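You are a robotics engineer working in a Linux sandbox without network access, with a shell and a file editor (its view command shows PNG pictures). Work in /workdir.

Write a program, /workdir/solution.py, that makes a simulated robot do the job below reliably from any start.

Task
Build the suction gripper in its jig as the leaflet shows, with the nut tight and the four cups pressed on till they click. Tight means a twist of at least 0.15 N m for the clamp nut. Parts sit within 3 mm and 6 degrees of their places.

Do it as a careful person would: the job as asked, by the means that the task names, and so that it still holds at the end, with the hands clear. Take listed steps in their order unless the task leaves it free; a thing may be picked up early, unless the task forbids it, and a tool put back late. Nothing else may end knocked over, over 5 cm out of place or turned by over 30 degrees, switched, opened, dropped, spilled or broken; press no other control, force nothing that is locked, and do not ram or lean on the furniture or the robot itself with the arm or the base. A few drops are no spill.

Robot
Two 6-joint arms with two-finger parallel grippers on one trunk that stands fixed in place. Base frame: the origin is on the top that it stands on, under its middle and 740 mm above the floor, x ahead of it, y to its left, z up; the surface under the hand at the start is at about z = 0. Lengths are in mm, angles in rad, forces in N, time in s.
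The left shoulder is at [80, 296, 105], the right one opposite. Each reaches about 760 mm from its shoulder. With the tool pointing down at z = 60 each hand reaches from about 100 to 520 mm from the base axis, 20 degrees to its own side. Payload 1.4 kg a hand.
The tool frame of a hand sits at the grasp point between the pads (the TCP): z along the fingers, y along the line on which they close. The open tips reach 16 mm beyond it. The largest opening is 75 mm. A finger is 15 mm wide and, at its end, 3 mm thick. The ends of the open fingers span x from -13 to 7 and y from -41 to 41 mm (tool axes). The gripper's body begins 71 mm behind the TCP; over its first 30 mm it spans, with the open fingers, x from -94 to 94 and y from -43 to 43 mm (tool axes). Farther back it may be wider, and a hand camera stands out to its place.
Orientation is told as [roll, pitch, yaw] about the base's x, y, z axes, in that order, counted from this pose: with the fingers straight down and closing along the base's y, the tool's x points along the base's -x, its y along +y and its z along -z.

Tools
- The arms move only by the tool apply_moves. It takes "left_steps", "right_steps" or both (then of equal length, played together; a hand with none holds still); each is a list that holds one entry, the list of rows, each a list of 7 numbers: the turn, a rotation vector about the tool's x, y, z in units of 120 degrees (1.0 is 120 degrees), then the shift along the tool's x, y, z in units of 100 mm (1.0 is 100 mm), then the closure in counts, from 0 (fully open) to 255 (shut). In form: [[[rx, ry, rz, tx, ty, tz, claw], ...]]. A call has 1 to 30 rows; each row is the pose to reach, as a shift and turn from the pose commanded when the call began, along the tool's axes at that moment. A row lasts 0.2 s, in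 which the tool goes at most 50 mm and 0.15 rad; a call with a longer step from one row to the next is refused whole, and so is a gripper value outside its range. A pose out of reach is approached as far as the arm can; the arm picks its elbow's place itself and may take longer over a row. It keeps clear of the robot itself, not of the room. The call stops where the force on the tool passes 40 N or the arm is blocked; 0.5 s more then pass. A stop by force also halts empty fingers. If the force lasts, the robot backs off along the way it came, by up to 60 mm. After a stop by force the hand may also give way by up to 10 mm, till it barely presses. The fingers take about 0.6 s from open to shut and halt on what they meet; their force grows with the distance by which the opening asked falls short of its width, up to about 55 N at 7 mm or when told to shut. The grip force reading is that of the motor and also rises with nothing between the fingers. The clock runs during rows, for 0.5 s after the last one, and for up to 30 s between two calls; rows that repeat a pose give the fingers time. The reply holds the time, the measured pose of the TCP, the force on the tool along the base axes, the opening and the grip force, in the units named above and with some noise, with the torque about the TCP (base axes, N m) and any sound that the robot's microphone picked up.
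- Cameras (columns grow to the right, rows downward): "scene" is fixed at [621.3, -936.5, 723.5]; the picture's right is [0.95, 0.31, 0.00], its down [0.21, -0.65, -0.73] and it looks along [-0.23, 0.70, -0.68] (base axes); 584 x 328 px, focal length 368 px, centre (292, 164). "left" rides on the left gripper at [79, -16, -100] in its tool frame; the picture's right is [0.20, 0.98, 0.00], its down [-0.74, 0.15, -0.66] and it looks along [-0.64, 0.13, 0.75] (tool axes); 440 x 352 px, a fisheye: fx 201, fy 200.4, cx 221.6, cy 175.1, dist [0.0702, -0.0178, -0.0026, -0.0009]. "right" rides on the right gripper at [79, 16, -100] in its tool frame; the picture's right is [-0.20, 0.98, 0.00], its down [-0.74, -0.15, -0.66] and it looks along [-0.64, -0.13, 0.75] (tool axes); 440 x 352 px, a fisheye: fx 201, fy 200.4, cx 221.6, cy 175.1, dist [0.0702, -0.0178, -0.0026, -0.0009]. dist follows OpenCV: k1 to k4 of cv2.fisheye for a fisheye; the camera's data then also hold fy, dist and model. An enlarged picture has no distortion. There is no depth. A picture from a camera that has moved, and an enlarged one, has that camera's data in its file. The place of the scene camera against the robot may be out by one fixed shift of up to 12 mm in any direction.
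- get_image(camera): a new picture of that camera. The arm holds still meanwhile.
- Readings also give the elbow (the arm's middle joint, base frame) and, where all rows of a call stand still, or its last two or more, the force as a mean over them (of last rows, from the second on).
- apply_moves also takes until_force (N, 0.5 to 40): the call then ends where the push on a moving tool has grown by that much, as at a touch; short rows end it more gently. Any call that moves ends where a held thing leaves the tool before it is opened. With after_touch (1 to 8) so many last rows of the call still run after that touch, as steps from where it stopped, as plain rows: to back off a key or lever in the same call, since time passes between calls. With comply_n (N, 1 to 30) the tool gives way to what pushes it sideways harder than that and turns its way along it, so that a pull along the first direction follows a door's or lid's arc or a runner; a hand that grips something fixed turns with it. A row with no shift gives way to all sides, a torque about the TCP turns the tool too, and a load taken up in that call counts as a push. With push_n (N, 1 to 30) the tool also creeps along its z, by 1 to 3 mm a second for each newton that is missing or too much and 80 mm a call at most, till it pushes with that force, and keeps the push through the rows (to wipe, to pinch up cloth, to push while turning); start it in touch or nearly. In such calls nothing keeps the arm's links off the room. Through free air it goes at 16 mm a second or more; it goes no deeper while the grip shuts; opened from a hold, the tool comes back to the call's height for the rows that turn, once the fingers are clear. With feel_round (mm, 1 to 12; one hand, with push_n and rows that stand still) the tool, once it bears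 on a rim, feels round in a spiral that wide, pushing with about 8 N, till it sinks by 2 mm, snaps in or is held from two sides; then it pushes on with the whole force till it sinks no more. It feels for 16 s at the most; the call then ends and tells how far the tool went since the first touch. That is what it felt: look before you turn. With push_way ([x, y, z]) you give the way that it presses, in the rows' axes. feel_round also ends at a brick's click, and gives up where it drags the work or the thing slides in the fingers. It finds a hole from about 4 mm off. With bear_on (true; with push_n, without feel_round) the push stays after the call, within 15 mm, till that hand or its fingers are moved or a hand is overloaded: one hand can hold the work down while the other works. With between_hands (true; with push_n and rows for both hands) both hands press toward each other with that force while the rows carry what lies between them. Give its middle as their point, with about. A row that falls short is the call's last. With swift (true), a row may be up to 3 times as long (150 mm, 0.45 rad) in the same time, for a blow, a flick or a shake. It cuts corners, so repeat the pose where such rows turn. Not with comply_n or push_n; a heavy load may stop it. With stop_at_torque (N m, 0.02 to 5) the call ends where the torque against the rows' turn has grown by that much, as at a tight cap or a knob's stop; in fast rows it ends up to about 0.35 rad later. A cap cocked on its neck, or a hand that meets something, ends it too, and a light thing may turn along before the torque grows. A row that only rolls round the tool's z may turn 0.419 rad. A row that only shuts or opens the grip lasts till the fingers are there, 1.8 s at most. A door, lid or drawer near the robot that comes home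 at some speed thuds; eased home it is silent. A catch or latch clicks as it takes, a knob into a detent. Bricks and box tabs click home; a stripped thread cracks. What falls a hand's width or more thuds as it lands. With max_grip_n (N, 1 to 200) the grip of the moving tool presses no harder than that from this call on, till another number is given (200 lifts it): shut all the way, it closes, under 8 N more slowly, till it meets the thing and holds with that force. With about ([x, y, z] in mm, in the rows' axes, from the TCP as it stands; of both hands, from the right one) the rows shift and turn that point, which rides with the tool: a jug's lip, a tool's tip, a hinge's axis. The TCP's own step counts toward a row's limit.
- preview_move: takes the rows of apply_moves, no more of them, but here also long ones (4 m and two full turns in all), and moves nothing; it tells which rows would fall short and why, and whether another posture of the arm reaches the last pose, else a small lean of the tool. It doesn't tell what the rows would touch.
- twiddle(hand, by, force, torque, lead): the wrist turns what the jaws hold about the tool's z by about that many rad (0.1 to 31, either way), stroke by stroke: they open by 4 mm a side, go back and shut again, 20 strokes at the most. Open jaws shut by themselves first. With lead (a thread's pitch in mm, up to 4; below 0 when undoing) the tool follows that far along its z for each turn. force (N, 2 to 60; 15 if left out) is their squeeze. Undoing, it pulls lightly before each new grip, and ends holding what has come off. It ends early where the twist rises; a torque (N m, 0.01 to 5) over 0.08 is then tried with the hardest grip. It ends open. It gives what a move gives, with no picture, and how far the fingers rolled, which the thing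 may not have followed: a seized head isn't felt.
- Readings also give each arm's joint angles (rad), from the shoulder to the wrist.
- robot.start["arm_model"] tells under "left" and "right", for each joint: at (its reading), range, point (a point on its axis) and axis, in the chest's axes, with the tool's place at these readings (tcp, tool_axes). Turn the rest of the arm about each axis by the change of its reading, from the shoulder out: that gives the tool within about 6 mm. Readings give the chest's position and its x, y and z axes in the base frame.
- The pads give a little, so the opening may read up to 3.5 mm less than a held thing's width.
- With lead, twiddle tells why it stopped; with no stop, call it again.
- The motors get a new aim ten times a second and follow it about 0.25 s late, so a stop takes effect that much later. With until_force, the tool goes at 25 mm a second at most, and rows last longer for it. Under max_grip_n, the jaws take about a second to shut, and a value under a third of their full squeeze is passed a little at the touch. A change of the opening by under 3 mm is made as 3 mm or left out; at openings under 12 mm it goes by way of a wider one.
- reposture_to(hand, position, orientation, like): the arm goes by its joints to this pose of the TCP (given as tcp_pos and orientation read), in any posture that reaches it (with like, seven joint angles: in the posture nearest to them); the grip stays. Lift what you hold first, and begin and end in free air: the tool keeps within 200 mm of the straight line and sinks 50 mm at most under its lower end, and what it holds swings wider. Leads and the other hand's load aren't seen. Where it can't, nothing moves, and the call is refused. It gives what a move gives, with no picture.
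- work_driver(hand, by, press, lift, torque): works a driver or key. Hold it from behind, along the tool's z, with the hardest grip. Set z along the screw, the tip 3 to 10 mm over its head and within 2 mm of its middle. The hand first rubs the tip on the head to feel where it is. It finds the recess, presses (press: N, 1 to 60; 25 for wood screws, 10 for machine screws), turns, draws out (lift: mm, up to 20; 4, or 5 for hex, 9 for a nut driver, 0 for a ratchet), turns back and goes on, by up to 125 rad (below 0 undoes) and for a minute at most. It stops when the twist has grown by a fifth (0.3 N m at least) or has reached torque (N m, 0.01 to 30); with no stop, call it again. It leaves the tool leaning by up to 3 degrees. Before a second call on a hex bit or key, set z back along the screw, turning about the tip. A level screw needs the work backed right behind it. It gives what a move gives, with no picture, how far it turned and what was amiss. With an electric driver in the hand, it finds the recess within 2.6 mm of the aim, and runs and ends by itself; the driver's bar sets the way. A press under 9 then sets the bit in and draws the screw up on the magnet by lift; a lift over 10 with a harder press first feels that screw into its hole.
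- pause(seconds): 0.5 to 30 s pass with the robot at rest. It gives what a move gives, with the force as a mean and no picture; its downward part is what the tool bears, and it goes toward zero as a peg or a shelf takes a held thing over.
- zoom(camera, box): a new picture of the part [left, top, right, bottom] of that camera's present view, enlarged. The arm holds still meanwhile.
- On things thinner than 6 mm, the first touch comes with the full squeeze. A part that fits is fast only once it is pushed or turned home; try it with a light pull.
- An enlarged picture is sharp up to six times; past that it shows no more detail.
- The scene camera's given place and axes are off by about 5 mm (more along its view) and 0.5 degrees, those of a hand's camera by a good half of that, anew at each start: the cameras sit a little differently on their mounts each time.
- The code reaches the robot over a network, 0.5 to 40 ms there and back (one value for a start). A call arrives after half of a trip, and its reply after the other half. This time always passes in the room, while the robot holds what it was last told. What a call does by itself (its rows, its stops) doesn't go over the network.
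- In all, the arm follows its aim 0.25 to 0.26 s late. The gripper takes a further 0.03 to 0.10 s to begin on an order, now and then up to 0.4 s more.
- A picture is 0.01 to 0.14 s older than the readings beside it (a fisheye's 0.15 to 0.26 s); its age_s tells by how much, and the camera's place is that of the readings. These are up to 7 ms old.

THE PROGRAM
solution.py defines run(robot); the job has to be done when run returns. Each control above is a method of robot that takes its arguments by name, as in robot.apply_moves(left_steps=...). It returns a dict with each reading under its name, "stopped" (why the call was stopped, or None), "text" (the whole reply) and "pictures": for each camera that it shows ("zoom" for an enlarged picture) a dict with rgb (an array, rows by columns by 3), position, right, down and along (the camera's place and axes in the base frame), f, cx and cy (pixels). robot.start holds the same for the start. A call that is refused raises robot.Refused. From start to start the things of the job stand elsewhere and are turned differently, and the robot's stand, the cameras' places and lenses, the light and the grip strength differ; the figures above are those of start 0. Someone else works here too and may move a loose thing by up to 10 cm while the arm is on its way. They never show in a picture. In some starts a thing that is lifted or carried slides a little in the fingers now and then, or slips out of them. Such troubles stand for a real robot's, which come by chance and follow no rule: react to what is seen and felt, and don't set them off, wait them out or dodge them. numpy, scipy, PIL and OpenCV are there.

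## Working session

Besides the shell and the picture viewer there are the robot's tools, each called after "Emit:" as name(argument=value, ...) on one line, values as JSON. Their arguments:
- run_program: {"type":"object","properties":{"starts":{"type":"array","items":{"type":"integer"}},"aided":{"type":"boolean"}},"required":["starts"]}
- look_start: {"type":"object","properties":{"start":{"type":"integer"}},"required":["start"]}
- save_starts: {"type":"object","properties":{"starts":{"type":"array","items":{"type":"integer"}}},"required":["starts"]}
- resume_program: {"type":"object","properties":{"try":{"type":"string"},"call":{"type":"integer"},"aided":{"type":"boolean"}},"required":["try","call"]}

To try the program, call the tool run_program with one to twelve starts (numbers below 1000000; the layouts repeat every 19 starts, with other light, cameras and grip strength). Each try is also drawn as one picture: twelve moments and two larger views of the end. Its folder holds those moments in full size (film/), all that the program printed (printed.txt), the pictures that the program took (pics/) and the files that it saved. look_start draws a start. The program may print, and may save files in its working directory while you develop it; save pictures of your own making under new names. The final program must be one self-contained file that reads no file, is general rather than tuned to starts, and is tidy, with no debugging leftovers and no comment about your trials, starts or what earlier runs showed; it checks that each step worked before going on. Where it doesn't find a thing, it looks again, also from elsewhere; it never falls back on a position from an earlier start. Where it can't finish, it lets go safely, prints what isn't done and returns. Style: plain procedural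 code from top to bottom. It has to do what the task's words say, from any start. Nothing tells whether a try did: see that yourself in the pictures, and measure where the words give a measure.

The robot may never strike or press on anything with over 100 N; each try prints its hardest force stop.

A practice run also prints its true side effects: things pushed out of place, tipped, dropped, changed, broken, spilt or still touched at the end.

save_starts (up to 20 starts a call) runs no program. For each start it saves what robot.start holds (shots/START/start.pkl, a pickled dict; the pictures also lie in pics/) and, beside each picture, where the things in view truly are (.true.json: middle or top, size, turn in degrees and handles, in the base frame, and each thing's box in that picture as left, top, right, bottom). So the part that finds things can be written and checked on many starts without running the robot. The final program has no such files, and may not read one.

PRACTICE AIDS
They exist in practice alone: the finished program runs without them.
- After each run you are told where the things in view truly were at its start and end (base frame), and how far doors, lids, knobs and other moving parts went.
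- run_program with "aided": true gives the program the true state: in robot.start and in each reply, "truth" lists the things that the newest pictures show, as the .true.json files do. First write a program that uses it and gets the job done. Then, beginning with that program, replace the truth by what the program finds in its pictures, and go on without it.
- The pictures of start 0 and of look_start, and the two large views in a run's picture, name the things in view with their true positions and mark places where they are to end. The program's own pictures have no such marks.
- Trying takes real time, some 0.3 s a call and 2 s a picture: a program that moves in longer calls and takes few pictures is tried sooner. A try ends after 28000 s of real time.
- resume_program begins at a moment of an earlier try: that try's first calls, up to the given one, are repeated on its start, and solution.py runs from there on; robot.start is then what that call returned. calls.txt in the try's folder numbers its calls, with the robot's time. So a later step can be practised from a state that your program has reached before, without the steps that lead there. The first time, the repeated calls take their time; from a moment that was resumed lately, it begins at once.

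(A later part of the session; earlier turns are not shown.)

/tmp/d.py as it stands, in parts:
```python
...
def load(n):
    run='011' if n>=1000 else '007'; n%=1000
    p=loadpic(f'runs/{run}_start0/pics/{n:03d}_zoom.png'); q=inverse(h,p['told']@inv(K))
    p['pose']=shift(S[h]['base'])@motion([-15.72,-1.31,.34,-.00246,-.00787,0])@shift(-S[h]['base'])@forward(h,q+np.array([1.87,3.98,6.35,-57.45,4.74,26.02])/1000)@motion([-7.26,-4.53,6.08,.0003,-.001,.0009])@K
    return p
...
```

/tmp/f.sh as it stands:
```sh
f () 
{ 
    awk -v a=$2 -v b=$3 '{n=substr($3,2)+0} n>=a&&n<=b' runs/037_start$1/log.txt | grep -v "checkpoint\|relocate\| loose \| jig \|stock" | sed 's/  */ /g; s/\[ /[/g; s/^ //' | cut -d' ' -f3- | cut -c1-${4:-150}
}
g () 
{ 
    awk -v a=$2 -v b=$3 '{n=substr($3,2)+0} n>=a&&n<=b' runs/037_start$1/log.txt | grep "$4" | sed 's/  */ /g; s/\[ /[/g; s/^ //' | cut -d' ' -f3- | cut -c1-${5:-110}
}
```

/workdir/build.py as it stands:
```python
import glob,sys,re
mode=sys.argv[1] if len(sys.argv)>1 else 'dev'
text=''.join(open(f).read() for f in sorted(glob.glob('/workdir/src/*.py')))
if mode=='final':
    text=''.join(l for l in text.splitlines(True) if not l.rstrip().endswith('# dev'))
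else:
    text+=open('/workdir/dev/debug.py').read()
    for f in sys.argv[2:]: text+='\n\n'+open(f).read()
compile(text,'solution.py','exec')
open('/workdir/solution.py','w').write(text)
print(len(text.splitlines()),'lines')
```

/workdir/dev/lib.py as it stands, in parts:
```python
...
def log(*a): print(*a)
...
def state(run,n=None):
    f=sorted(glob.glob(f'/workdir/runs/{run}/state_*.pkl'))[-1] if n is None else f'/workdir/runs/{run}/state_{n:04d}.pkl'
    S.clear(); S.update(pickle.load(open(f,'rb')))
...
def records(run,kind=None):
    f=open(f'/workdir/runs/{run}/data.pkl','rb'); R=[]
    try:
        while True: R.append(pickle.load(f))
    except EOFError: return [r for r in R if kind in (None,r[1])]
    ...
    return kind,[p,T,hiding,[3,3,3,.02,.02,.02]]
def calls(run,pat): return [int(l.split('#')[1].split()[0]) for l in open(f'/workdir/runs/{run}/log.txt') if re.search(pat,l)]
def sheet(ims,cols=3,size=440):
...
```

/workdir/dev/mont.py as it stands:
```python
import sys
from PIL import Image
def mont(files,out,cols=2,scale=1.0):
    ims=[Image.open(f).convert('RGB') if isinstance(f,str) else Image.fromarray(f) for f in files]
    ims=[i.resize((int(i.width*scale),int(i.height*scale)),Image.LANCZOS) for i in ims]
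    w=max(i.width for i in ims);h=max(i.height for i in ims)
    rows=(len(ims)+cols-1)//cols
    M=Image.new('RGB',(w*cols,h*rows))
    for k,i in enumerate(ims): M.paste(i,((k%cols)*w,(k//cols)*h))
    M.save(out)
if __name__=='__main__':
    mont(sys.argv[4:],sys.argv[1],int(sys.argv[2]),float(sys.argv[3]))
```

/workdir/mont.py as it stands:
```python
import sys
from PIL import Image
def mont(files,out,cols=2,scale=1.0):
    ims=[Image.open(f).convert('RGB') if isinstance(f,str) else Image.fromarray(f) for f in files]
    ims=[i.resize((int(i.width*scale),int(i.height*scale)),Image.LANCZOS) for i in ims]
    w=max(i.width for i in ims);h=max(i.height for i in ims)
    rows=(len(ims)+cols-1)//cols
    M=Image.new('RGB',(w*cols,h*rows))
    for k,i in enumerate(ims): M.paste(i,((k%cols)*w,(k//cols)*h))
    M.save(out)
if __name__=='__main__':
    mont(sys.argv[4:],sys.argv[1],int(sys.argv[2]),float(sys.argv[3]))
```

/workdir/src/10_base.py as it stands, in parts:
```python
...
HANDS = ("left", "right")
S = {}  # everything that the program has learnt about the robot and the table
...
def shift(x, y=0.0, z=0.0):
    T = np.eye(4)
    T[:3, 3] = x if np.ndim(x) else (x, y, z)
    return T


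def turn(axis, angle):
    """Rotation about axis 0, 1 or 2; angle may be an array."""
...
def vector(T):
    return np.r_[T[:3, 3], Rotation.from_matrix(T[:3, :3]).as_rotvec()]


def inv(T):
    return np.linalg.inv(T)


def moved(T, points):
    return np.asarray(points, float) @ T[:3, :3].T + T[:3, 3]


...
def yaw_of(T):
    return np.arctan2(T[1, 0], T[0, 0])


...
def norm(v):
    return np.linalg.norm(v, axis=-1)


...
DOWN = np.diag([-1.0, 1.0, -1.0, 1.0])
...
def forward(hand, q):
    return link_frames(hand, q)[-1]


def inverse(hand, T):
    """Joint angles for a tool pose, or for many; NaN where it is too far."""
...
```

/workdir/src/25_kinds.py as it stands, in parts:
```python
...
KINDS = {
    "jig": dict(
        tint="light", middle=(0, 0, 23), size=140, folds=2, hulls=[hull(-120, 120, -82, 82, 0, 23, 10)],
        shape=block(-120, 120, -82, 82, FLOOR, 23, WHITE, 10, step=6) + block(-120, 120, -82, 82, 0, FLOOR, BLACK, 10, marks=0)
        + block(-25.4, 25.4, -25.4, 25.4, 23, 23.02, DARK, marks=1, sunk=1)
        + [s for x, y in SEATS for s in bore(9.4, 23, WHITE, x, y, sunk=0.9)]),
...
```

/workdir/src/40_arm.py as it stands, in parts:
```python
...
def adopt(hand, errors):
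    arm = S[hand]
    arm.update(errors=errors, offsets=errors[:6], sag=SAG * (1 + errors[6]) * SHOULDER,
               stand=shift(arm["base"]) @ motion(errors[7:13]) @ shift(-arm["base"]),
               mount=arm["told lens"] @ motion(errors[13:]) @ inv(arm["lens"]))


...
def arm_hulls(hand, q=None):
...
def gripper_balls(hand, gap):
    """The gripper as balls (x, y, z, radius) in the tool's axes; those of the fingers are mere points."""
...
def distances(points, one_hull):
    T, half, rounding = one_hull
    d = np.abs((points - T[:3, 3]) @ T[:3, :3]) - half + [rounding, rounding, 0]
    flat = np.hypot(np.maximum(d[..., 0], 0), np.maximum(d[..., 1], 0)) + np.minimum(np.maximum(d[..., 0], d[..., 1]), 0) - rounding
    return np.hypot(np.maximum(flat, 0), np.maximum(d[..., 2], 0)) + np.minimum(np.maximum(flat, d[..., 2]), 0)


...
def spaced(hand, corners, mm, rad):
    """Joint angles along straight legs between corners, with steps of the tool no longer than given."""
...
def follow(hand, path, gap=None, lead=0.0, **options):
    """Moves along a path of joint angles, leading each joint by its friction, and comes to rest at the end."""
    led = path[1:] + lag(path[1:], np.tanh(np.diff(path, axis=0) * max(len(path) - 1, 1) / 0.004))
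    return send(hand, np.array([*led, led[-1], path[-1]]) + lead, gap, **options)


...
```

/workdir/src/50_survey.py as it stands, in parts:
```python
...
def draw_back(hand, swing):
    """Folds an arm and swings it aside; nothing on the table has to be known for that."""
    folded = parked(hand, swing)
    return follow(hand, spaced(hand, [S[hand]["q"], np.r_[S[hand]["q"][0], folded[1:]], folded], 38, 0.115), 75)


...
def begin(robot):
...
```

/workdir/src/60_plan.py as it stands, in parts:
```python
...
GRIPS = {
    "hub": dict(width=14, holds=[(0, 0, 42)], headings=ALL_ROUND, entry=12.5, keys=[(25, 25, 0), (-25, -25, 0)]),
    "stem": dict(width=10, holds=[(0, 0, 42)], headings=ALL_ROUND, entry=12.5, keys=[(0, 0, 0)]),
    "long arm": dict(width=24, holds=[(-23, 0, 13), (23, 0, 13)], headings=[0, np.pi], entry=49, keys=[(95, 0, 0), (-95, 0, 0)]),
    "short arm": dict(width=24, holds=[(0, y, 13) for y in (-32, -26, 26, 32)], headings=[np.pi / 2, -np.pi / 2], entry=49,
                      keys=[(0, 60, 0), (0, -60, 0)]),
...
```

View /tmp/m.png

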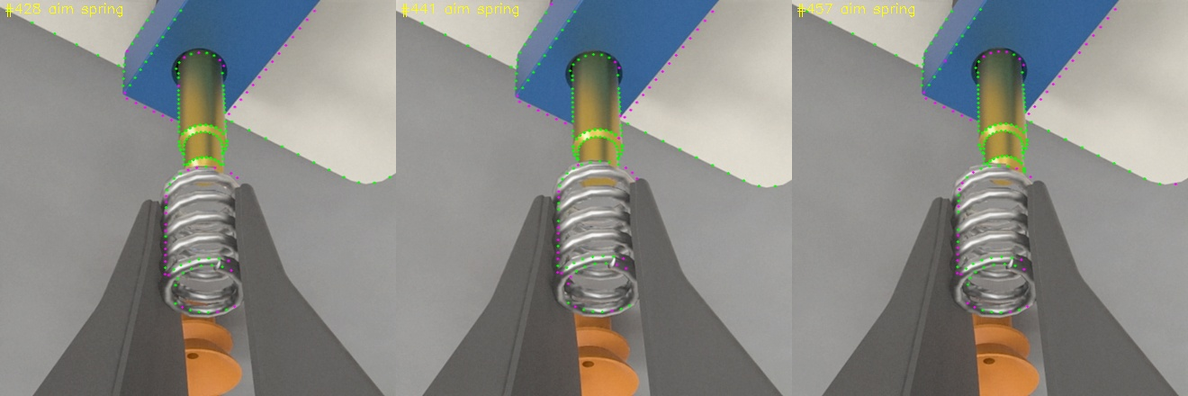

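```bash
cd /workdir && source /tmp/f.sh && f 52 218 250 130 | head -16; ls runs/037_start52/v02[2-4]* | xargs -n1 basename | tr '\n' ' '; echo; f 40 640 700 120 | grep -v "settle\|miss\|in hand" | head -30
```

```text
#218 down [1.56 0.34 -1.45 -2.75 -2.16 -0.04] [2. 0.9 2.1]
#222 inspect long arm 0.79 168 [0.35 0.01 -0.97 1.15 0.24 -3.53]
#222 plan short arm [539.12 -163.17] right cost 2.4 tilt 12 to None
#225 measure short arm 0.94 [0.11 -0.06 -0.21] z -0.24
#229 settle [1.6, 0.4] [1.67 4.4 -0.65 5.29 3.76 -0.2 ]
#230 closed 0.0 [-0.24 -0.21 0.44 1.78 -0.22 1. ] [0.18 0. 0.65 0. 0.06 0. ]
#230 NOT HELD 0.0
#232 plan short arm [537.19 -162.85] right cost 3.1 tilt 12 to None
#234 lost short arm [(0.98, array([83.66, -37.56]))]
#235 measure short arm 0.87 [0.59 -0.31 -0.49] z -0.82
#235 plan short arm [620.92 -200.2 ] right cost 5.8 tilt 24 to None
#238 measure short arm 0.92 [-0.07 0.17 0.34] z 0.84
#242 settle [1.7, 0.4] [1.24 4.58 -9.11 6.8 6.52 1.93]
#243 closed 23.7 [-1.1 -0.13 -1.35 1.97 0.8 0.46] [-0.77 0. -1.17 0. 0.65 -0. ]
#247 in hand 0.91 [0.13 -0.54 0.67 -1.63 -3.85 -10.7 ] 430
#247 miss 5.45
v0222_inspect_long_arm.jpg v0225_measure_short_arm.jpg v0225_short_arm.jpg v0234_short_arm.jpg v0235_measure_short_arm.jpg v0235_short_arm.jpg v0238_measure_short_arm.jpg v0238_short_arm.jpg v0247_aim_short_arm.jpg 
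#641 closed 28.4 [0.25 0.56 0.66 -3.82 4.09 -4.04] [0.49 -0.01 0.76 -1.4 4.37 -3.12]
#650 hover [-0.03 0.45 14.22 3.61 -17.55 6.46] [0.5 0.1 0.6]
#651 sunk [-0.28 0.9 6.99 -4.32 6.54 7.44] [-1.2 -1.9 1.1]
#652 wiggled [0.01 -0.67 5.63 -9.54 8.48 5.33] [-0.8 -1. 1.8]
#653 wiggled [-1.64 -1.86 2.98 -18.24 21.4 4.86] [-0.2 1. 2.6]
#654 down [1.68 0.05 1.24 0.31 -11.01 3.6 ] [1. 2. 3.]
#656 HEARD heard: snap
#660 inspect cup 0.69 174 [0.22 -0.22 0.83 -0.38 -1.72 2.08]
#660 plan cup [678.1 -333.5] right cost 2.6 tilt 35 to None
#663 measure cup 0.78 [0.22 -0.06 -0.09] z 0.15
#671 closed 28.4 [-0.79 0.08 -0.55 -1.78 0.49 1.58] [-0.2 -0. -0.15 -0.27 2.06 -0.39]
#680 hover [0.49 0.43 14.79 -2.26 -23.95 3.42] [0.1 -0.4 -0.7]
#681 sunk [-0.36 0.6 4.17 1.57 19.11 4.32] [-1.2 -0.2 0.3]
#682 down [1.6 0.13 1.95 -0.51 -15.24 3.42] [0. 1.6 3.6]
#683 HEARD right hand out of reach, approached as far as the arm can: row 3 (row 3: the arm would meet the robot's body;
#683 RESYNC None [0.23 10.62 5.08 13.43 4.47 -2.76]
#685 HEARD right hand out of reach, approached as far as the arm can: row 4 (row 4: the arm would meet the robot's body;
#685 RESYNC None [-2.75 9.72 3.12 15.11 3.08 -3.43]
#687 HEARD right hand out of reach, approached as far as the arm can: row 4 (row 4: the arm would meet the robot's body;
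#687 RESYNC None [1.96 8.98 5.96 11.31 4.18 -0.36]
#689 HEARD right hand out of reach, approached as far as the arm can: row 3 (row 3: the arm would meet the robot's body;
#689 RESYNC None [1.91 11.02 2.61 15.06 6.75 -0.59]
#690 UNLOAD cup 38.0
#695 put [-2.03 0.36 1.88 0.63 3.78 3.07]
#698 plan cup [190.71 115.88] right cost 0.2 tilt 12 to None
```

```bash
cd /workdir && grep -h "robot's body\|other arm\|each other\|no way there" runs/03[57]_*/log.txt runs/03[57]_*/printed.txt | sed 's/.*#[0-9]* //; s/row [0-9]*/row/g; s/[0-9]\+/N/g' | cut -c1-330 | sort | uniq -c | sort -rn | head; cat > /tmp/s3.py <<'E'
exec(open('/workdir/dev/lib.py').read())
for run in sorted(os.listdir('/workdir/runs')):
    if run[:3] not in ('035','037'): continue
    cs=calls(run,"robot's body|other arm|each other")
    if not cs: continue
    state(run)
    R={r[0]:r for r in records(run,'send')}
    for c in cs[:5]:
        _,_,hand,rows,q,f,gap=R[c]
        T=forward(hand,q); print(run,c,hand,'q',q,'goal',rows[-1],'tcp',T[:3,3],'r %.0f'%norm(T[:2,3]-S[hand]['base'][:2]),'gap',gap)
E
python3 /tmp/s3.py
```

```text
      9 HEARD right hand out of reach, approached as far as the arm can: row (row: the arm would meet the robot's body; short by N.N mm and N.N rad)
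      3 HEARD left hand out of reach, approached as far as the arm can: row (row: the arm would meet the robot's body; short by N.N mm and N.N rad)
      2 Refused: it found no way there; nothing moved
      2 HEARD left hand out of reach, approached as far as the arm can: row (row: the arm would meet the other arm; short by N.N mm and N.N rad)
      1 HEARD right hand out of reach, approached as far as the arm can: row (row: the arm would meet the other arm; short by N.N mm and N.N rad)
037_start39 215 left q [-1.66 -0.46  2.38  1.19  0.01 -0.64] goal [-1.64 -0.41  2.46  1.08  0.02 -0.63] tcp [ 21.2  177.5   73.41] r 128 gap 33.6
037_start39 217 left q [-1.65 -0.46  2.38  1.2   0.01 -0.64] goal [-1.64 -0.41  2.46  1.08  0.03 -0.62] tcp [ 22.1  177.49  74.12] r 128 gap 33.6
037_start39 219 left q [-1.65 -0.46  2.38  1.2   0.01 -0.64] goal [-1.63 -0.41  2.46  1.08  0.04 -0.62] tcp [ 21.89 177.79  74.6 ] r 128 gap 33.6
037_start40 683 right q [ 0.15 -0.48  2.38  0.59 -0.11 -0.06] goal [ 0.15 -0.49  2.37  0.58 -0.11 -0.05] tcp [ 314.2  -244.59   99.79] r 260 gap 38.0
037_start40 685 right q [ 0.15 -0.48  2.38  0.59 -0.11 -0.06] goal [ 0.16 -0.49  2.37  0.58 -0.11 -0.05] tcp [ 314.22 -244.69   99.89] r 260 gap 38.0
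037_start40 687 right q [ 0.16 -0.48  2.38  0.59 -0.11 -0.06] goal [ 0.15 -0.48  2.37  0.58 -0.12 -0.05] tcp [ 314.19 -243.76   99.62] r 260 gap 38.0
037_start40 689 right q [ 0.16 -0.47  2.37  0.6  -0.11 -0.05] goal [ 0.15 -0.48  2.37  0.58 -0.12 -0.05] tcp [ 314.28 -243.99   99.79] r 260 gap 38.0
037_start41 596 right q [-0.14 -0.68  2.53  1.18  0.12  0.59] goal [-0.14 -0.68  2.6   1.1   0.11  0.59] tcp [ 158.11 -308.96   57.1 ] r 99 gap 63.5
037_start43 688 right q [ 0.17 -0.56  2.48  0.47 -0.07 -0.08] goal [ 0.17 -0.57  2.48  0.45 -0.07 -0.08] tcp [ 316.99 -247.11   95.1 ] r 262 gap 38.6
037_start43 690 right q [ 0.17 -0.56  2.49  0.46 -0.07 -0.08] goal [ 0.17 -0.57  2.48  0.46 -0.07 -0.08] tcp [ 317.17 -247.29   94.82] r 263 gap 38.6
037_start43 692 right q [ 0.17 -0.57  2.48  0.46 -0.07 -0.08] goal [ 0.17 -0.57  2.48  0.46 -0.08 -0.08] tcp [ 317.11 -247.01   96.39] r 263 gap 38.6
037_start43 694 right q [ 0.17 -0.57  2.48  0.47 -0.07 -0.08] goal [ 0.17 -0.57  2.48  0.46 -0.07 -0.08] tcp [ 317.29 -247.41   96.38] r 263 gap 38.6
037_start45 409 left q [ 0.76 -0.46  1.9   1.45 -0.   -0.01] goal [ 0.9  -0.45  1.9   1.45  0.    0.  ] tcp [172.6  406.32 188.4 ] r 155 gap 75.0
037_start45 411 right q [1.54 0.6  1.05 1.39 0.2  1.21] goal [ 1.28  0.84  0.68  1.41 -0.08 -0.39] tcp [ 66.9  128.17 120.07] r 428 gap 39.5
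037_start45 490 left q [ 0.69 -0.45  1.9   1.45  0.   -0.01] goal [ 0.9  -0.45  1.9   1.45  0.    0.  ] tcp [180.5  398.11 187.59] r 155 gap 75.0
```

```bash
cd /workdir && cat > /tmp/s3.py <<'E'
exec(open('/workdir/dev/lib.py').read())
for run,c in (('037_start40',683),('037_start40',689),('037_start43',688),('037_start41',596),('037_start39',215)):
    state(run)
    R={r[0]:r for r in records(run,'send')}
    _,_,hand,rows,q,f,gap=R[c]
    print(run,[l[l.index('row'):][:120] for l in open(f'/workdir/runs/{run}/log.txt') if '#%d '%c in l and 'HEARD' in l], 'base',S[hand]['base'])
    for k,q in enumerate(rows[:5]):
        T=forward(hand,q); print('  ',k+1,q,T[:3,3]-[*S[hand]['base'][:2],0],'tilt %.0f'%np.degrees(np.pi-q[1:4].sum()))
E
python3 /tmp/s3.py; grep -l "preview_move" -r runs/*/calls.txt dev/*.py | head -3
```

```text
037_start40 ["row 3 (row 3: the arm would meet the robot's body; short by 16.0 mm and 0.07 rad)\n"] base [  60. -300.  105.]
   1 [ 0.15 -0.46  2.4   0.66 -0.11 -0.05] [234.31  51.69  82.06] tilt 31
   2 [ 0.15 -0.44  2.43  0.73 -0.1  -0.06] [208.42  46.23  62.1 ] tilt 24
   3 [ 0.15 -0.42  2.46  0.81 -0.09 -0.06] [180.92  40.53  46.07] tilt 17
   4 [ 0.15 -0.42  2.46  0.81 -0.09 -0.06] [180.92  40.53  46.07] tilt 17
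   5 [ 0.15 -0.42  2.46  0.81 -0.09 -0.06] [180.92  40.53  46.07] tilt 17
037_start40 ["row 3 (row 3: the arm would meet the robot's body; short by 5.0 mm and 0.017 rad)\n"] base [  60. -300.  105.]
   1 [ 0.16 -0.46  2.4   0.66 -0.11 -0.06] [233.47  51.81  80.65] tilt 31
   2 [ 0.15 -0.44  2.43  0.72 -0.1  -0.06] [211.37  47.19  64.28] tilt 25
   3 [ 0.15 -0.42  2.46  0.8  -0.09 -0.06] [185.7   41.8   48.86] tilt 18
   4 [ 0.15 -0.4   2.48  0.87 -0.08 -0.06] [159.03  36.25  36.96] tilt 11
   5 [ 0.15 -0.38  2.51  0.94 -0.08 -0.06] [131.77  30.61  28.66] tilt 4
037_start43 ["row 3 (row 3: the arm would meet the robot's body; short by 7.0 mm and 0.035 rad)\n"] base [  60.  -300.   104.9]
   1 [ 0.17 -0.55  2.52  0.54 -0.07 -0.08] [233.2   48.71  71.84] tilt 36
   2 [ 0.17 -0.54  2.53  0.59 -0.07 -0.08] [218.83  45.87  59.46] tilt 32
   3 [ 0.17 -0.53  2.55  0.63 -0.07 -0.08] [203.82  42.92  48.27] tilt 28
   4 [ 0.17 -0.51  2.56  0.68 -0.06 -0.08] [188.26  39.88  38.31] tilt 24
   5 [ 0.17 -0.5   2.58  0.72 -0.06 -0.08] [172.24  36.75  29.61] tilt 20
037_start41 ["row 4 (row 4: the arm would meet the robot's body; short by 7.0 mm and 0.017 rad)\n"] base [  60. -300.  105.]
   1 [-0.14 -0.69  2.39  1.29  0.12  0.59] [101.79  -8.79  91.31] tilt 8
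   2 [-0.13 -0.69  2.45  1.24  0.12  0.59] [101.19  -8.68  77.35] tilt 8
   3 [-0.13 -0.7   2.51  1.19  0.12  0.59] [100.58  -8.57  63.41] tilt 8
   4 [-0.13 -0.67  2.56  1.14  0.12  0.59] [98.63 -8.27 47.59] tilt 7
   5 [-0.13 -0.66  2.61  1.08  0.12  0.59] [97.38 -8.07 33.39] tilt 6
037_start39 ["row 3 (row 3: the arm would meet the robot's body; short by 6.0 mm and 0.017 rad)\n"] base [ 60. 300. 105.]
   1 [-1.66 -0.46  2.41  1.15 -0.   -0.65] [ -37.89 -124.62   64.63] tilt 2
   2 [-1.67 -0.46  2.43  1.13 -0.01 -0.67] [ -37.96 -125.49   59.78] tilt 3
   3 [-1.65 -0.43  2.46  1.08  0.02 -0.64] [ -40.22 -124.12   49.02] tilt 1
   4 [-1.65 -0.42  2.47  1.08  0.03 -0.64] [ -40.22 -124.07   47.63] tilt 1
   5 [-1.65 -0.42  2.47  1.07  0.03 -0.63] [ -40.22 -124.01   46.25] tilt 1
runs/003_start0/calls.txt
```

```bash
cd /workdir && cat > dev/t_b.py <<'E'
def run(robot):
    begin(robot)
    out = []
    for hand in HANDS: draw_back(hand, 1.2)
    for hand, swings in (("right", (0.2, 1.6, -1.3)), ("left", (-0.9,))):
        arm = S[hand]
        for swing in swings:
            q0 = np.r_[swing, -0.45, 1.9, 1.45, 0, 0]
            follow(hand, spaced(hand, [arm["q"], q0], 38, 0.115), 60)
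            for r in (100, 130, 160, 190, 220, 250, 280):
                for tilt in (0, 0.4):
                    for roll in (0, 1.5):
                        poses = [shift(*arm["base"][:2]) @ turn(2, swing) @ shift(r, 0, z) @ turn(1, -tilt) @ DOWN @ turn(2, roll) for z in (130, 0)]
                        steps = [vector(inv(forward(hand, arm["aim"])) @ T) for T in poses]
                        steps = [[*(v[3:] / np.radians(120)), *(v[:3] / 100), arm["claw"]] for v in steps]
                        try: text = robot.preview_move(**{hand + "_steps": [steps]})["text"]
                        except robot.Refused as e: text = "REF " + str(e)
                        log(hand, swing, r, tilt, roll, text.replace("\n", " | ")[:400])
        draw_back(hand, 1.2)
E
python3 build.py dev dev/t_b.py
```

```text
1946 lines
```

Emit:
run_program(starts=[0])

```text
start 0: the program ran to its end; ended at 35 s after 122 calls; force stops 0; side effects: none; picture: runs/038_start0/film.png
truly, at the start (base frame, mm): square hub middle [162.0, -117.0, 35.0], turned -34.0 degrees; long arm middle [363.0, -3.0, 8.0], turned -36.0 degrees; short arm middle [590.0, -234.0, 11.0], turned 49.0 degrees; vacuum ejector middle [471.0, -349.0, 11.0], turned 50.0 degrees; cup stem middle [56.0, 81.0, 36.0], turned -105.0 degrees; coil spring middle [485.0, -137.0, 12.0], turned 60.0 degrees; cup stem middle [537.0, -258.0, 36.0], turned 105.0 degrees; coil spring middle [167.0, -193.0, 12.0], turned -180.0 degrees; cup stem middle [377.0, 142.0, 36.0], turned -15.0 degrees; coil spring middle [94.0, -60.0, 12.0], turned -48.0 degrees; cup stem middle [166.0, 111.0, 36.0], turned -2.0 degrees; coil spring middle [224.0, 133.0, 12.0], turned 84.0 degrees; clamp nut middle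 [606.0, -361.0, 9.0], turned 109.0 degrees; suction cup middle [680.0, -397.0, 16.0], turned -111.0 degrees; suction cup middle [493.0, -555.0, 16.0], turned 179.0 degrees; suction cup middle [705.0, -495.0, 16.0], turned -164.0 degrees
truly, at the end (base frame, mm): square hub middle [162.0, -117.0, 35.0], turned -34.0 degrees; long arm middle [363.0, -3.0, 8.0], turned -36.0 degrees; short arm middle [590.0, -234.0, 11.0], turned 49.0 degrees; vacuum ejector middle [471.0, -349.0, 11.0], turned 50.0 degrees; cup stem middle [56.0, 81.0, 36.0], turned -105.0 degrees; coil spring middle [485.0, -137.0, 12.0], turned 60.0 degrees; cup stem middle [537.0, -258.0, 36.0], turned 105.0 degrees; coil spring middle [167.0, -193.0, 12.0], turned -180.0 degrees; cup stem middle [377.0, 142.0, 36.0], turned -15.0 degrees; coil spring middle [94.0, -60.0, 12.0], turned -48.0 degrees; cup stem middle [166.0, 111.0, 36.0], turned -2.0 degrees; coil spring middle [224.0, 133.0, 12.0], turned 84.0 degrees; clamp nut middle [606.0, -361.0, 9.0], turned 109.0 degrees; suction cup middle [680.0, -397.0, 16.0], turned -111.0 degrees; suction cup middle [493.0, -555.0, 16.0], turned 179.0 degrees; suction cup middle [705.0, -495.0, 16.0], turned -164.0 degrees
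```

```bash
cd /workdir && head -3 runs/038_start0/log.txt | cut -c1-420; python3 - <<'E'
import re,collections
T=collections.defaultdict(list)
for l in open('/workdir/runs/038_start0/log.txt'):
    p=l.split()
    if p[3] not in('left','right'): continue
    m=re.findall(r'row (\d)[:,]? ([^;|]*)[^|]*?short by ([\d.]+) mm',l)
    s=' '.join('%s:%s%s'%(a,'B' if 'body' in b else b[:6].replace(' ','_'),c) for a,b,c in m) or '-'
    T[p[3],p[4],p[6],p[7]].append('%s[%s]'%(p[5],s))
for k,v in T.items(): print(*k,*v)
E
```

```text
   1    2 #0 add mast [0. 0. 0.] 0.0
   7   14 #0 right 0.2 100 0 0 right hand would fall short: row 2 (row 2: the arm would meet the robot's body; short by 105.0 mm and 0.0 rad; no clear posture reaches the last pose from here; it does with the tool turned by [-0.436, 0.297, 0.0] rad about the base axes)
   7   14 #0 right 0.2 100 0 1.5 right hand would fall short: row 2 (row 2: the arm would meet the robot's body; short by 129.0 mm and 0.0 rad; no clear posture reaches the last pose from here; it does with the tool turned by [-0.07, 0.244, 0.0] rad about the base axes)
right 0.2 0 0 100[2:B105.0] 130[2:B76.0] 160[2:B35.0] 190[-] 220[-] 250[-] 280[-]
right 0.2 0 1.5 100[2:B129.0] 130[-] 160[-] 190[-] 220[-] 250[-] 280[-]
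right 0.2 0.4 0 100[1:B4.0] 130[2:B123.0] 160[2:B109.0] 190[2:B76.0] 220[-] 250[-] 280[-]
right 0.2 0.4 1.5 100[2:B128.0] 130[2:B101.0] 160[-] 190[-] 220[-] 250[-] 280[-]
right 1.6 0 0 100[2:B106.0] 130[2:B77.0] 160[2:B35.0] 190[2:B73.0] 220[2:B113.0] 250[2:B111.0] 280[2:B120.0]
right 1.6 0 1.5 100[2:B129.0] 130[2:B75.0] 160[2:B26.0] 190[-] 220[2:B4.0] 250[2:B66.0] 280[1:B11.0]
right 1.6 0.4 0 100[1:B4.0] 130[2:B124.0] 160[2:B110.0] 190[2:B76.0] 220[2:B47.0] 250[2:B89.0] 280[2:B122.0]
right 1.6 0.4 1.5 100[2:B128.0] 130[2:B101.0] 160[2:B55.0] 190[2:B20.0] 220[-] 250[2:B53.0] 280[2:B53.0]
right -1.3 0 0 100[2:B106.0] 130[2:B78.0] 160[2:B32.0] 190[-] 220[-] 250[-] 280[-]
right -1.3 0 1.5 100[2:B128.0] 130[2:B75.0] 160[2:B4.0] 190[-] 220[-] 250[-] 280[-]
right -1.3 0.4 0 100[1:B4.0] 130[2:B124.0] 160[2:B110.0] 190[2:B78.0] 220[2:B6.0] 250[-] 280[-]
right -1.3 0.4 1.5 100[2:B128.0] 130[2:B101.0] 160[2:B47.0] 190[-] 220[-] 250[-] 280[-]
left -0.9 0 0 100[2:B107.0] 130[2:B77.0] 160[2:B32.0] 190[-] 220[-] 250[-] 280[-]
left -0.9 0 1.5 100[2:B119.0] 130[2:B53.0] 160[-] 190[-] 220[-] 250[-] 280[-]
left -0.9 0.4 0 100[1:B4.0] 130[2:B123.0] 160[2:B110.0] 190[2:B77.0] 220[-] 250[-] 280[-]
left -0.9 0.4 1.5 100[2:B130.0] 130[2:B99.0] 160[2:B29.0] 190[-] 220[-] 250[-] 280[-]
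```

```bash
cd /workdir && cat > /tmp/s4.py <<'E'
exec(open('/workdir/dev/lib.py').read())
state('037_start40')
for h in HANDS:
    S[h]['lens']=S[h]['told lens']; adopt(h,np.zeros(19))
mast=KINDS['mast']['hulls']
def near(T,balls,hulls):
    d=np.array([distances(moved(T,balls[:,:3]),h)-balls[:,3] for h in hulls]); i,j=np.unravel_index(d.argmin(),d.shape); return '%5.1f h%d %s'%(d.min(),i,balls[j].round().astype(int).tolist())
for l in open('/workdir/runs/038_start0/log.txt'):
    p=l.split()
    if p[3] not in HANDS: continue
    hand=p[3]; swing,r,tilt,roll=map(float,p[4:8])
    m=re.findall(r'row (\d)[:,]? ([^;|]*)[^|]*?short by ([\d.]+) mm',l)
    if m and m[0][0]=='1': continue
    z=float(m[0][2]) if m else 0
    T=shift(*S[hand]['base'][:2])@turn(2,swing)@shift(r,0,z)@turn(1,-tilt)@DOWN@turn(2,roll)
    b=gripper_balls(hand,60); q=inverse(hand,T)
    if (m and swing!=-1.3) or (not m and r<200 and swing==0.2) or (not m and swing==1.6): print(hand[0],swing,r,tilt,roll,z,'| base',near(T,b,arm_hulls(hand,q)[:2]),'| upper',near(T,b,arm_hulls(hand,q)[2:3]),'| mast',near(T,b,mast) if swing==1.6 else '')
E
python3 /tmp/s4.py
```

```text
r 0.2 100.0 0.0 0.0 105.0 | base  39.9 h0 [-1, 0, -55, 14] | upper  -8.6 h0 [83, 17, -105, 18] | mast 
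r 0.2 100.0 0.0 1.5 129.0 | base  11.1 h0 [7, -41, -22, 0] | upper  12.2 h0 [7, -34, 1, 0] | mast 
r 0.2 100.0 0.4 1.5 128.0 | base  -4.3 h0 [-1, -49, -55, 14] | upper  -3.3 h0 [-1, -49, -55, 14] | mast 
r 0.2 130.0 0.0 0.0 76.0 | base  13.6 h0 [83, 17, -105, 18] | upper  -4.4 h0 [83, 17, -105, 18] | mast 
r 0.2 130.0 0.0 1.5 0 | base  19.3 h0 [-1, -49, -55, 14] | upper  39.9 h0 [-1, -27, -82, 20] | mast 
r 0.2 130.0 0.4 0.0 123.0 | base  20.0 h0 [83, 17, -105, 18] | upper  -4.3 h0 [83, 17, -105, 18] | mast 
r 0.2 130.0 0.4 1.5 101.0 | base   1.8 h0 [-1, -49, -55, 14] | upper   2.3 h0 [-1, -49, -55, 14] | mast 
r 0.2 160.0 0.0 0.0 35.0 | base  13.1 h0 [83, 17, -105, 18] | upper   5.3 h0 [83, 17, -105, 18] | mast 
r 0.2 160.0 0.0 1.5 0 | base  49.3 h0 [-1, -49, -55, 14] | upper  60.9 h0 [-1, -27, -82, 20] | mast 
r 0.2 160.0 0.4 0.0 109.0 | base   6.0 h0 [83, 17, -105, 18] | upper   2.7 h0 [83, 17, -105, 18] | mast 
r 0.2 160.0 0.4 1.5 0 | base  11.7 h0 [-44, 0, -175, 46] | upper  14.9 h0 [-44, 0, -175, 46] | mast 
r 0.2 190.0 0.0 0.0 0 | base  42.6 h0 [83, 17, -105, 18] | upper  28.9 h0 [83, 17, -105, 18] | mast 
r 0.2 190.0 0.0 1.5 0 | base  79.3 h0 [-1, -49, -55, 14] | upper  83.9 h0 [-1, -49, -55, 14] | mast 
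r 0.2 190.0 0.4 0.0 76.0 | base   8.7 h0 [83, 17, -105, 18] | upper   5.9 h0 [83, 17, -105, 18] | mast 
r 0.2 190.0 0.4 1.5 0 | base  39.1 h0 [-44, 0, -175, 46] | upper  38.3 h0 [-44, 0, -175, 46] | mast 
r 1.6 100.0 0.0 0.0 106.0 | base  40.1 h0 [-1, 0, -55, 14] | upper  -8.1 h0 [83, 17, -105, 18] | mast  75.6 h1 [-83, 49, -55, 14]
r 1.6 100.0 0.0 1.5 129.0 | base  11.1 h0 [7, -41, -22, 0] | upper  12.2 h0 [7, -34, 1, 0] | mast 123.0 h1 [-1, 49, -55, 14]
r 1.6 100.0 0.4 1.5 128.0 | base  -4.3 h0 [-1, -49, -55, 14] | upper  -3.3 h0 [-1, -49, -55, 14] | mast 128.3 h1 [6, 32, 16, 0]
r 1.6 130.0 0.0 0.0 77.0 | base  14.6 h0 [83, 17, -105, 18] | upper  -4.0 h0 [83, 17, -105, 18] | mast  34.9 h1 [-83, 49, -55, 14]
r 1.6 130.0 0.0 1.5 75.0 | base  19.3 h0 [-1, -49, -55, 14] | upper  11.7 h0 [-1, -49, -55, 14] | mast  75.3 h1 [-1, 49, -55, 14]
r 1.6 130.0 0.4 0.0 124.0 | base  21.0 h0 [83, 17, -105, 18] | upper  -3.7 h0 [83, 17, -105, 18] | mast  79.6 h2 [-83, 49, -55, 14]
r 1.6 130.0 0.4 1.5 101.0 | base   1.8 h0 [-1, -49, -55, 14] | upper   2.3 h0 [-1, -49, -55, 14] | mast  98.6 h1 [6, 32, 16, 0]
r 1.6 160.0 0.0 0.0 35.0 | base  13.1 h0 [83, 17, -105, 18] | upper   5.3 h0 [83, 17, -105, 18] | mast  -0.3 h1 [-83, 49, -55, 14]
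r 1.6 160.0 0.0 1.5 26.0 | base  23.8 h1 [6, -32, 16, 0] | upper  50.0 h0 [-1, -49, -55, 14] | mast  45.3 h0 [-1, 49, -55, 14]
r 1.6 160.0 0.4 0.0 110.0 | base   7.0 h0 [83, 17, -105, 18] | upper   3.3 h0 [83, 17, -105, 18] | mast  49.9 h2 [-83, 49, -55, 14]
r 1.6 160.0 0.4 1.5 55.0 | base  31.7 h0 [-1, -49, -55, 14] | upper  34.8 h0 [-1, -27, -82, 20] | mast  56.3 h0 [6, 32, 16, 0]
r 1.6 190.0 0.0 0.0 73.0 | base  49.0 h0 [83, 17, -105, 18] | upper  36.9 h0 [83, 17, -105, 18] | mast -11.5 h2 [-83, 49, -55, 14]
r 1.6 190.0 0.0 1.5 0 | base  47.3 h1 [7, -41, -22, 0] | upper  83.9 h0 [-1, -49, -55, 14] | mast   9.4 h0 [-1, 49, -55, 14]
r 1.6 190.0 0.4 0.0 76.0 | base   8.7 h0 [83, 17, -105, 18] | upper   5.9 h0 [83, 17, -105, 18] | mast  18.0 h2 [-83, 49, -55, 14]
r 1.6 190.0 0.4 1.5 20.0 | base  37.2 h1 [-1, -49, -55, 14] | upper  48.3 h0 [-44, 0, -175, 46] | mast  28.1 h0 [7, 32, 14, 0]
r 1.6 220.0 0.0 0.0 113.0 | base  95.4 h0 [83, 17, -105, 18] | upper  61.3 h0 [83, 17, -105, 18] | mast -17.4 h2 [-83, 49, -55, 14]
r 1.6 220.0 0.0 1.5 4.0 | base  72.1 h1 [-1, -49, -55, 14] | upper 105.5 h0 [-1, -49, -55, 14] | mast  -4.5 h0 [7, 45, -32, 0]
r 1.6 220.0 0.4 0.0 47.0 | base  38.1 h0 [83, 17, -105, 18] | upper  27.9 h0 [83, 17, -105, 18] | mast -13.0 h2 [-83, 49, -55, 14]
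r 1.6 220.0 0.4 1.5 0 | base  42.0 h1 [-1, -49, -55, 14] | upper  58.9 h0 [-44, 0, -235, 52] | mast   3.3 h0 [7, 32, 14, 0]
r 1.6 250.0 0.0 0.0 111.0 | base 119.3 h0 [83, 17, -105, 18] | upper  77.8 h0 [83, 17, -105, 18] | mast -16.0 h2 [-62, 49, -55, 14]
r 1.6 250.0 0.0 1.5 66.0 | base 122.0 h1 [6, -32, 16, 0] | upper 125.8 h0 [-1, -49, -55, 14] | mast  -6.0 h2 [83, 17, -105, 18]
r 1.6 250.0 0.4 0.0 89.0 | base  67.9 h0 [83, 17, -105, 18] | upper  63.0 h0 [83, 17, -105, 18] | mast -16.1 h2 [-83, 49, -55, 14]
r 1.6 250.0 0.4 1.5 53.0 | base  98.7 h1 [-1, -49, -55, 14] | upper 103.0 h0 [-44, 0, -235, 52] | mast   0.4 h1 [7, 32, 14, 0]
r 1.6 280.0 0.0 0.0 120.0 | base 150.0 h0 [83, 17, -105, 18] | upper  90.4 h0 [83, 17, -105, 18] | mast -15.3 h2 [-22, 49, -55, 14]
r 1.6 280.0 0.4 0.0 122.0 | base 103.4 h0 [83, 17, -105, 18] | upper  95.4 h0 [83, 17, -105, 18] | mast -10.7 h2 [-42, 49, -55, 14]
r 1.6 280.0 0.4 1.5 53.0 | base 121.3 h1 [-1, -49, -55, 14] | upper 116.4 h0 [-44, 0, -235, 52] | mast  -4.0 h1 [-1, 24, -55, 14]
l -0.9 100.0 0.0 0.0 107.0 | base  40.3 h0 [-1, 0, -55, 14] | upper  -9.2 h0 [83, -14, -104, 18] | mast 
l -0.9 100.0 0.0 1.5 119.0 | base   7.0 h0 [7, -45, -32, 0] | upper  10.1 h0 [-1, -49, -55, 14] | mast 
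l -0.9 100.0 0.4 1.5 130.0 | base  -2.3 h0 [-1, -49, -55, 14] | upper  -1.9 h0 [-1, -49, -55, 14] | mast 
l -0.9 130.0 0.0 0.0 77.0 | base  13.3 h0 [83, -14, -104, 18] | upper  -5.3 h0 [83, -14, -104, 18] | mast 
l -0.9 130.0 0.0 1.5 53.0 | base  19.3 h0 [-1, -49, -55, 14] | upper  15.7 h0 [-1, -49, -55, 14] | mast 
l -0.9 130.0 0.4 0.0 123.0 | base  18.8 h0 [83, -14, -104, 18] | upper  -5.6 h0 [83, -14, -104, 18] | mast 
l -0.9 130.0 0.4 1.5 99.0 | base   1.8 h0 [-1, -49, -55, 14] | upper   2.4 h0 [-1, -49, -55, 14] | mast 
l -0.9 160.0 0.0 0.0 32.0 | base  12.4 h0 [83, -14, -104, 18] | upper   3.6 h0 [83, -14, -104, 18] | mast 
l -0.9 160.0 0.4 0.0 110.0 | base   5.8 h0 [83, -14, -104, 18] | upper   2.1 h0 [83, -14, -104, 18] | mast 
l -0.9 160.0 0.4 1.5 29.0 | base  24.0 h0 [-44, 0, -175, 46] | upper  32.8 h0 [-44, 0, -175, 46] | mast 
l -0.9 190.0 0.4 0.0 77.0 | base   8.4 h0 [83, -14, -104, 18] | upper   5.4 h0 [83, -14, -104, 18] | mast 
```

```bash
cd /workdir && cat dev/scenes.py dev/truth.py; sed -n 1,60p dev/mock.py; ls shots | tr '\n' ' '; ls /tmp/*.py | head -50 | tr '\n' ' '
```

```text
exec(open('/workdir/dev/truth.py').read())
LAY=layouts()
NAME={'square hub':'hub','cup stem':'stem','long arm':'long arm','short arm':'short arm','vacuum ejector':'ejector','clamp nut':'nut','coil spring':'spring','suction cup':'cup','assembly jig':'jig','leaflet':'leaflet','tennis ball':'tray'}
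def truthT(t): return upright(*t['centre'][:2],np.radians(t['yaw']))@shift(-4.5 if 'ejector' in t['name'] else 0,0,0)
def scene(s):
    d=pickle.load(open(f'/workdir/runs/012_start{s}/scene.pkl','rb'))
    big=d['big']['rgb'].astype(np.float32); full=d['full']['rgb'].astype(np.float32); H,W=full.shape[:2]
    for j in range(4):
        for i in range(4):
            t=big[j*H:(j+1)*H,i*W:(i+1)*W]; t*=full[j*H//4:(j+1)*H//4,i*W//4:(i+1)*W//4].mean((0,1))/t.mean((0,1))
    return prepared(dict(d['big'],rgb=np.clip(big,0,255).astype(np.uint8))),d['q']
import glob,json,collections,numpy as np
def layouts():
    L=collections.defaultdict(list)
    for f in glob.glob('/workdir/shots/*/pics/*.true.json'):
        s=int(f.split('/')[3])%19
        d=json.load(open(f))
        for t in (d if isinstance(d,list) else d['things']):
            if not any(u['name']==t['name'] and np.hypot(*(np.array(u['centre'])-t['centre'])[:2])<8 for u in L[s]): L[s].append(t)
    return L
# kinematic stand-in for catching programming errors offline: python3 dev/mock.py LAYOUT
import sys,os,pickle,json,glob
os.makedirs('/tmp/mock',exist_ok=True); os.chdir('/tmp/mock'); os.system('rm -f /tmp/mock/*')
exec(compile(open('/workdir/solution.py').read(),'/workdir/solution.py','exec'))
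exec(open('/workdir/dev/scenes.py').read())
class Mock:
    class Refused(Exception): pass
    def __init__(m,s):
        m.start=pickle.load(open(f'/workdir/shots/{s}/start.pkl','rb')); m.t=0; m.T={}; m.gap={h:75 for h in HANDS}; m.K={}; m.held={}
        m.world=[[k,T] for k,T in pickle.load(open('/workdir/dev/worlds.pkl','rb'))[s%19]]
        for h in HANDS:
            T=np.eye(4); T[:3,:3]=Rotation.from_euler('xyz',m.start[h+'_orientation']).as_matrix(); m.T[h]=shift(m.start[h+'_tcp_pos'])@T@DOWN
            m.K[h]=inv(m.T[h])@prepared(m.start['pictures'][h])['told']
    def reply(m):
        r=dict(stopped=None,text='',t=m.t)
        for h,side in zip(HANDS,(-1,1)):
            q=inverse(h,m.T[h]); assert in_range(q,-0.07),q
            r.update({h+'_tcp_pos':m.T[h][:3,3],h+'_orientation':Rotation.from_matrix((m.T[h]@DOWN)[:3,:3]).as_euler('xyz'),h+'_finger_gap':round(m.gap[h]),h+'_wrist_force':[0,0,0],
              h+'_joint angles':np.insert(q*[side,1,1,1,side,side]+[0,0,0,0,np.pi/2,0],2,0),h+'_grasp_force':0,h+'_ft_torque':[0,0,0]})
        return r
    def reposture_to(m,**k): return m.reply()
    def pause(m,**k): return m.reply()
    def twiddle(m,**k): return dict(m.reply(),text='the twist rose')
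    def apply_moves(m,**k):
        for h in HANDS:
            if h+'_steps' in k:
                rows=np.array(k[h+'_steps'][0]); assert len(rows)<=30
                P=[np.eye(4)]+[motion(np.r_[r[3:6]*100,r[:3]*np.radians(120)]) for r in rows]
                for a,b in zip(P,P[1:]): v=vector(inv(a)@b); assert norm(v[:3])<=50 and norm(v[3:])<=.15,v
                m.T[h]=m.T[h]@P[-1]; m.t+=.2*len(rows)+.5; gap=75*(1-rows[-1][6]/255)
                if h in m.held:
                    w,G,width=m.held[h]; w[1]=m.T[h]@G
                    if gap>width+2: del m.held[h]
                    else: gap=width
                elif gap<m.gap[h]:
                    for w in m.world:
                        if w[0] in GRIPS and gap<GRIPS[w[0]]['width'] and any(distances(moved(m.T[h],[[0,0,8]]),(w[1]@T,a,b))[0]<1 for T,a,b in KINDS[w[0]]['hulls']):
                            gap=GRIPS[w[0]]['width']; m.held[h]=(w,inv(m.T[h])@w[1],gap)
                m.gap[h]=gap
        return m.reply()
    def render(m,p,pose,size):
        p=dict(p,position=pose[:3,3],right=pose[:3,0],down=pose[:3,1],along=pose[:3,2],pose=pose)
        uv=np.stack(np.meshgrid(np.arange(size[0]),np.arange(size[1])),-1).astype(float)
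        B=[(KINDS[k]['shape'],T) for k,T in m.world]+[(fingers(m.gap[h]),m.T[h]) for h in HANDS]
        for k,T in m.world:
            if k=='leaflet': B.append(([s for i in range(-4,5) for j in range(6) for s in block(i*44-12,i*44+12,15+j*46,45+j*46,0,.1,BLACK,frame=SHEET)],T))
            if k=='spring': B.append((sum([turned([(7.9,z),(7.9,z+2)],BLACK,n=12) for z in range(3,22,4)],[]),T))
        rays=rays_through(p,uv).reshape(-1,3); c=cast(pose[:3,3],rays,B)[1]
        p['rgb']=cv2.GaussianBlur(c.reshape(size[1],size[0],3),(0,0),.6).astype(np.uint8); del p['pose']; return p
    def get_image(m,camera):
        p=m.start['pictures'][camera]; return dict(pictures={camera:m.render(p,prepared(p)['told'],(584,328))})
    def zoom(m,camera,box):
        p=m.start['pictures'][camera]; l,t,r,b=box
        if camera=='scene':
            k=584/(r-l); return dict(pictures=dict(zoom=m.render(dict(f=p['f']*k,cx=(p['cx']-l)*k,cy=(p['cy']-t)*k),prepared(p)['told'],(584,328))))
        xy=(np.array([[l,(t+b)/2],[r,(t+b)/2],[(l+r)/2,t],[(l+r)/2,b]])-[p['cx'],p['cy']])/p['f']; a=norm(xy)[:,None]; xy=xy/a*np.tan(np.minimum(a/(1+.06*a*a),1.1))
        f=440/np.ptp(xy,axis=0).max(); c=220-f*(xy.min(0)+xy.max(0))/2
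        return dict(pictures=dict(zoom=m.render(dict(f=f,cx=c[0],cy=c[1]),m.T[camera]@m.K[camera],(440,440))))
GRIPS=globals().get('GRIPS',{})
run(Mock(int(sys.argv[1])))
0 1 100 101 102 103 104 106 107 108 109 11 110 111 112 113 114 115 116 117 118 12 13 14 15 16 17 18 19 2 20 21 25 29 3 34 35 38 4 45 5 7 8 9 /tmp/a.py /tmp/b.py /tmp/c.py /tmp/d.py /tmp/d1.py /tmp/d2.py /tmp/d3.py /tmp/d4.py /tmp/e.py /tmp/e1.py /tmp/f.py /tmp/f1.py /tmp/f2.py /tmp/f3.py /tmp/f4.py /tmp/f5.py /tmp/f6.py /tmp/f7.py /tmp/g.py /tmp/k.py /tmp/m1.py /tmp/m2.py /tmp/p1.py /tmp/p2.py /tmp/p3.py /tmp/p4.py /tmp/s1.py /tmp/s2.py /tmp/s3.py /tmp/s4.py /tmp/v.py 
```

```bash
cd /workdir && cat /tmp/p4.py | head -40; cat > /tmp/s5.py <<'E'
exec(open('/workdir/dev/lib.py').read())
W=pickle.load(open('/workdir/dev/worlds.pkl','rb'))
for s in sorted(W) if isinstance(W,dict) else range(len(W)):
    w=W[s]; j=[T for k,T in w if k=='jig'][0]
    out=[]
    for k,T in w:
        if k in GRIPS:
            d=[norm(T[:2,3]-S[h]['base'][:2]) for h in HANDS]; m=norm(T[:2,3])
            if min(d)<200 or min(d)>620 or m<130: out.append('%s(%d,%d|%d,%d%s)'%(k,*T[:2,3],*d,',m%d'%m if m<130 else ''))
    print(s,len([1 for k,T in w if k in GRIPS]),'jig(%d,%d,%d)'%(*j[:2,3],np.degrees(yaw_of(j))),*out)
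E
python3 /tmp/s5.py
```

```text
exec(open('/workdir/dev/lib.py').read())
np.set_printoptions(precision=1)
run='018_start7'
R=records(run,'approach')
for key in sorted({r[2:5] for r in R}):
    e=np.array([r[6]-r[5] for r in R if r[2:5]==key])[1:]*1e3
    P=np.array([forward('right',r[6])[:3,3] for r in R if r[2:5]==key])[1:]
    print(key,'mean',e.mean(0),'sd',e.std(0),'xyz sd',P.std(0).round(2).tolist())
R=records(run,'pulse')
for key in sorted({r[2:5] for r in R}):
    print(key)
    M=np.array([np.r_[r[5]*10,(r[7]-r[6])*1e3*np.array([1,1,-1,-1,1,1])*r[4]] for r in R if r[2:5]==key])
    for row in M.T: print('  ',' '.join('%4.0f'%v for v in row))
R=records(run,'load')
for r in R:
    tau=(jacobian('right',r[5])*np.array([1e-3]*3+[1]*3)[:,None]).T@r[6]
    print(r[2],r[3],'lag',(r[4]-r[5])*1e3,'tau',tau.round(2).tolist(),'kp',round(-tau[r[3]]/(r[4]-r[5])[r[3]]))Traceback (most recent call last):
  File "/tmp/s5.py", line 4, in <module>
    w=W[s]; j=[T for k,T in w if k=='jig'][0]
              ~~~~~~~~~~~~~~~~~~~~~~~~~~~~^^^
IndexError: list index out of range
```

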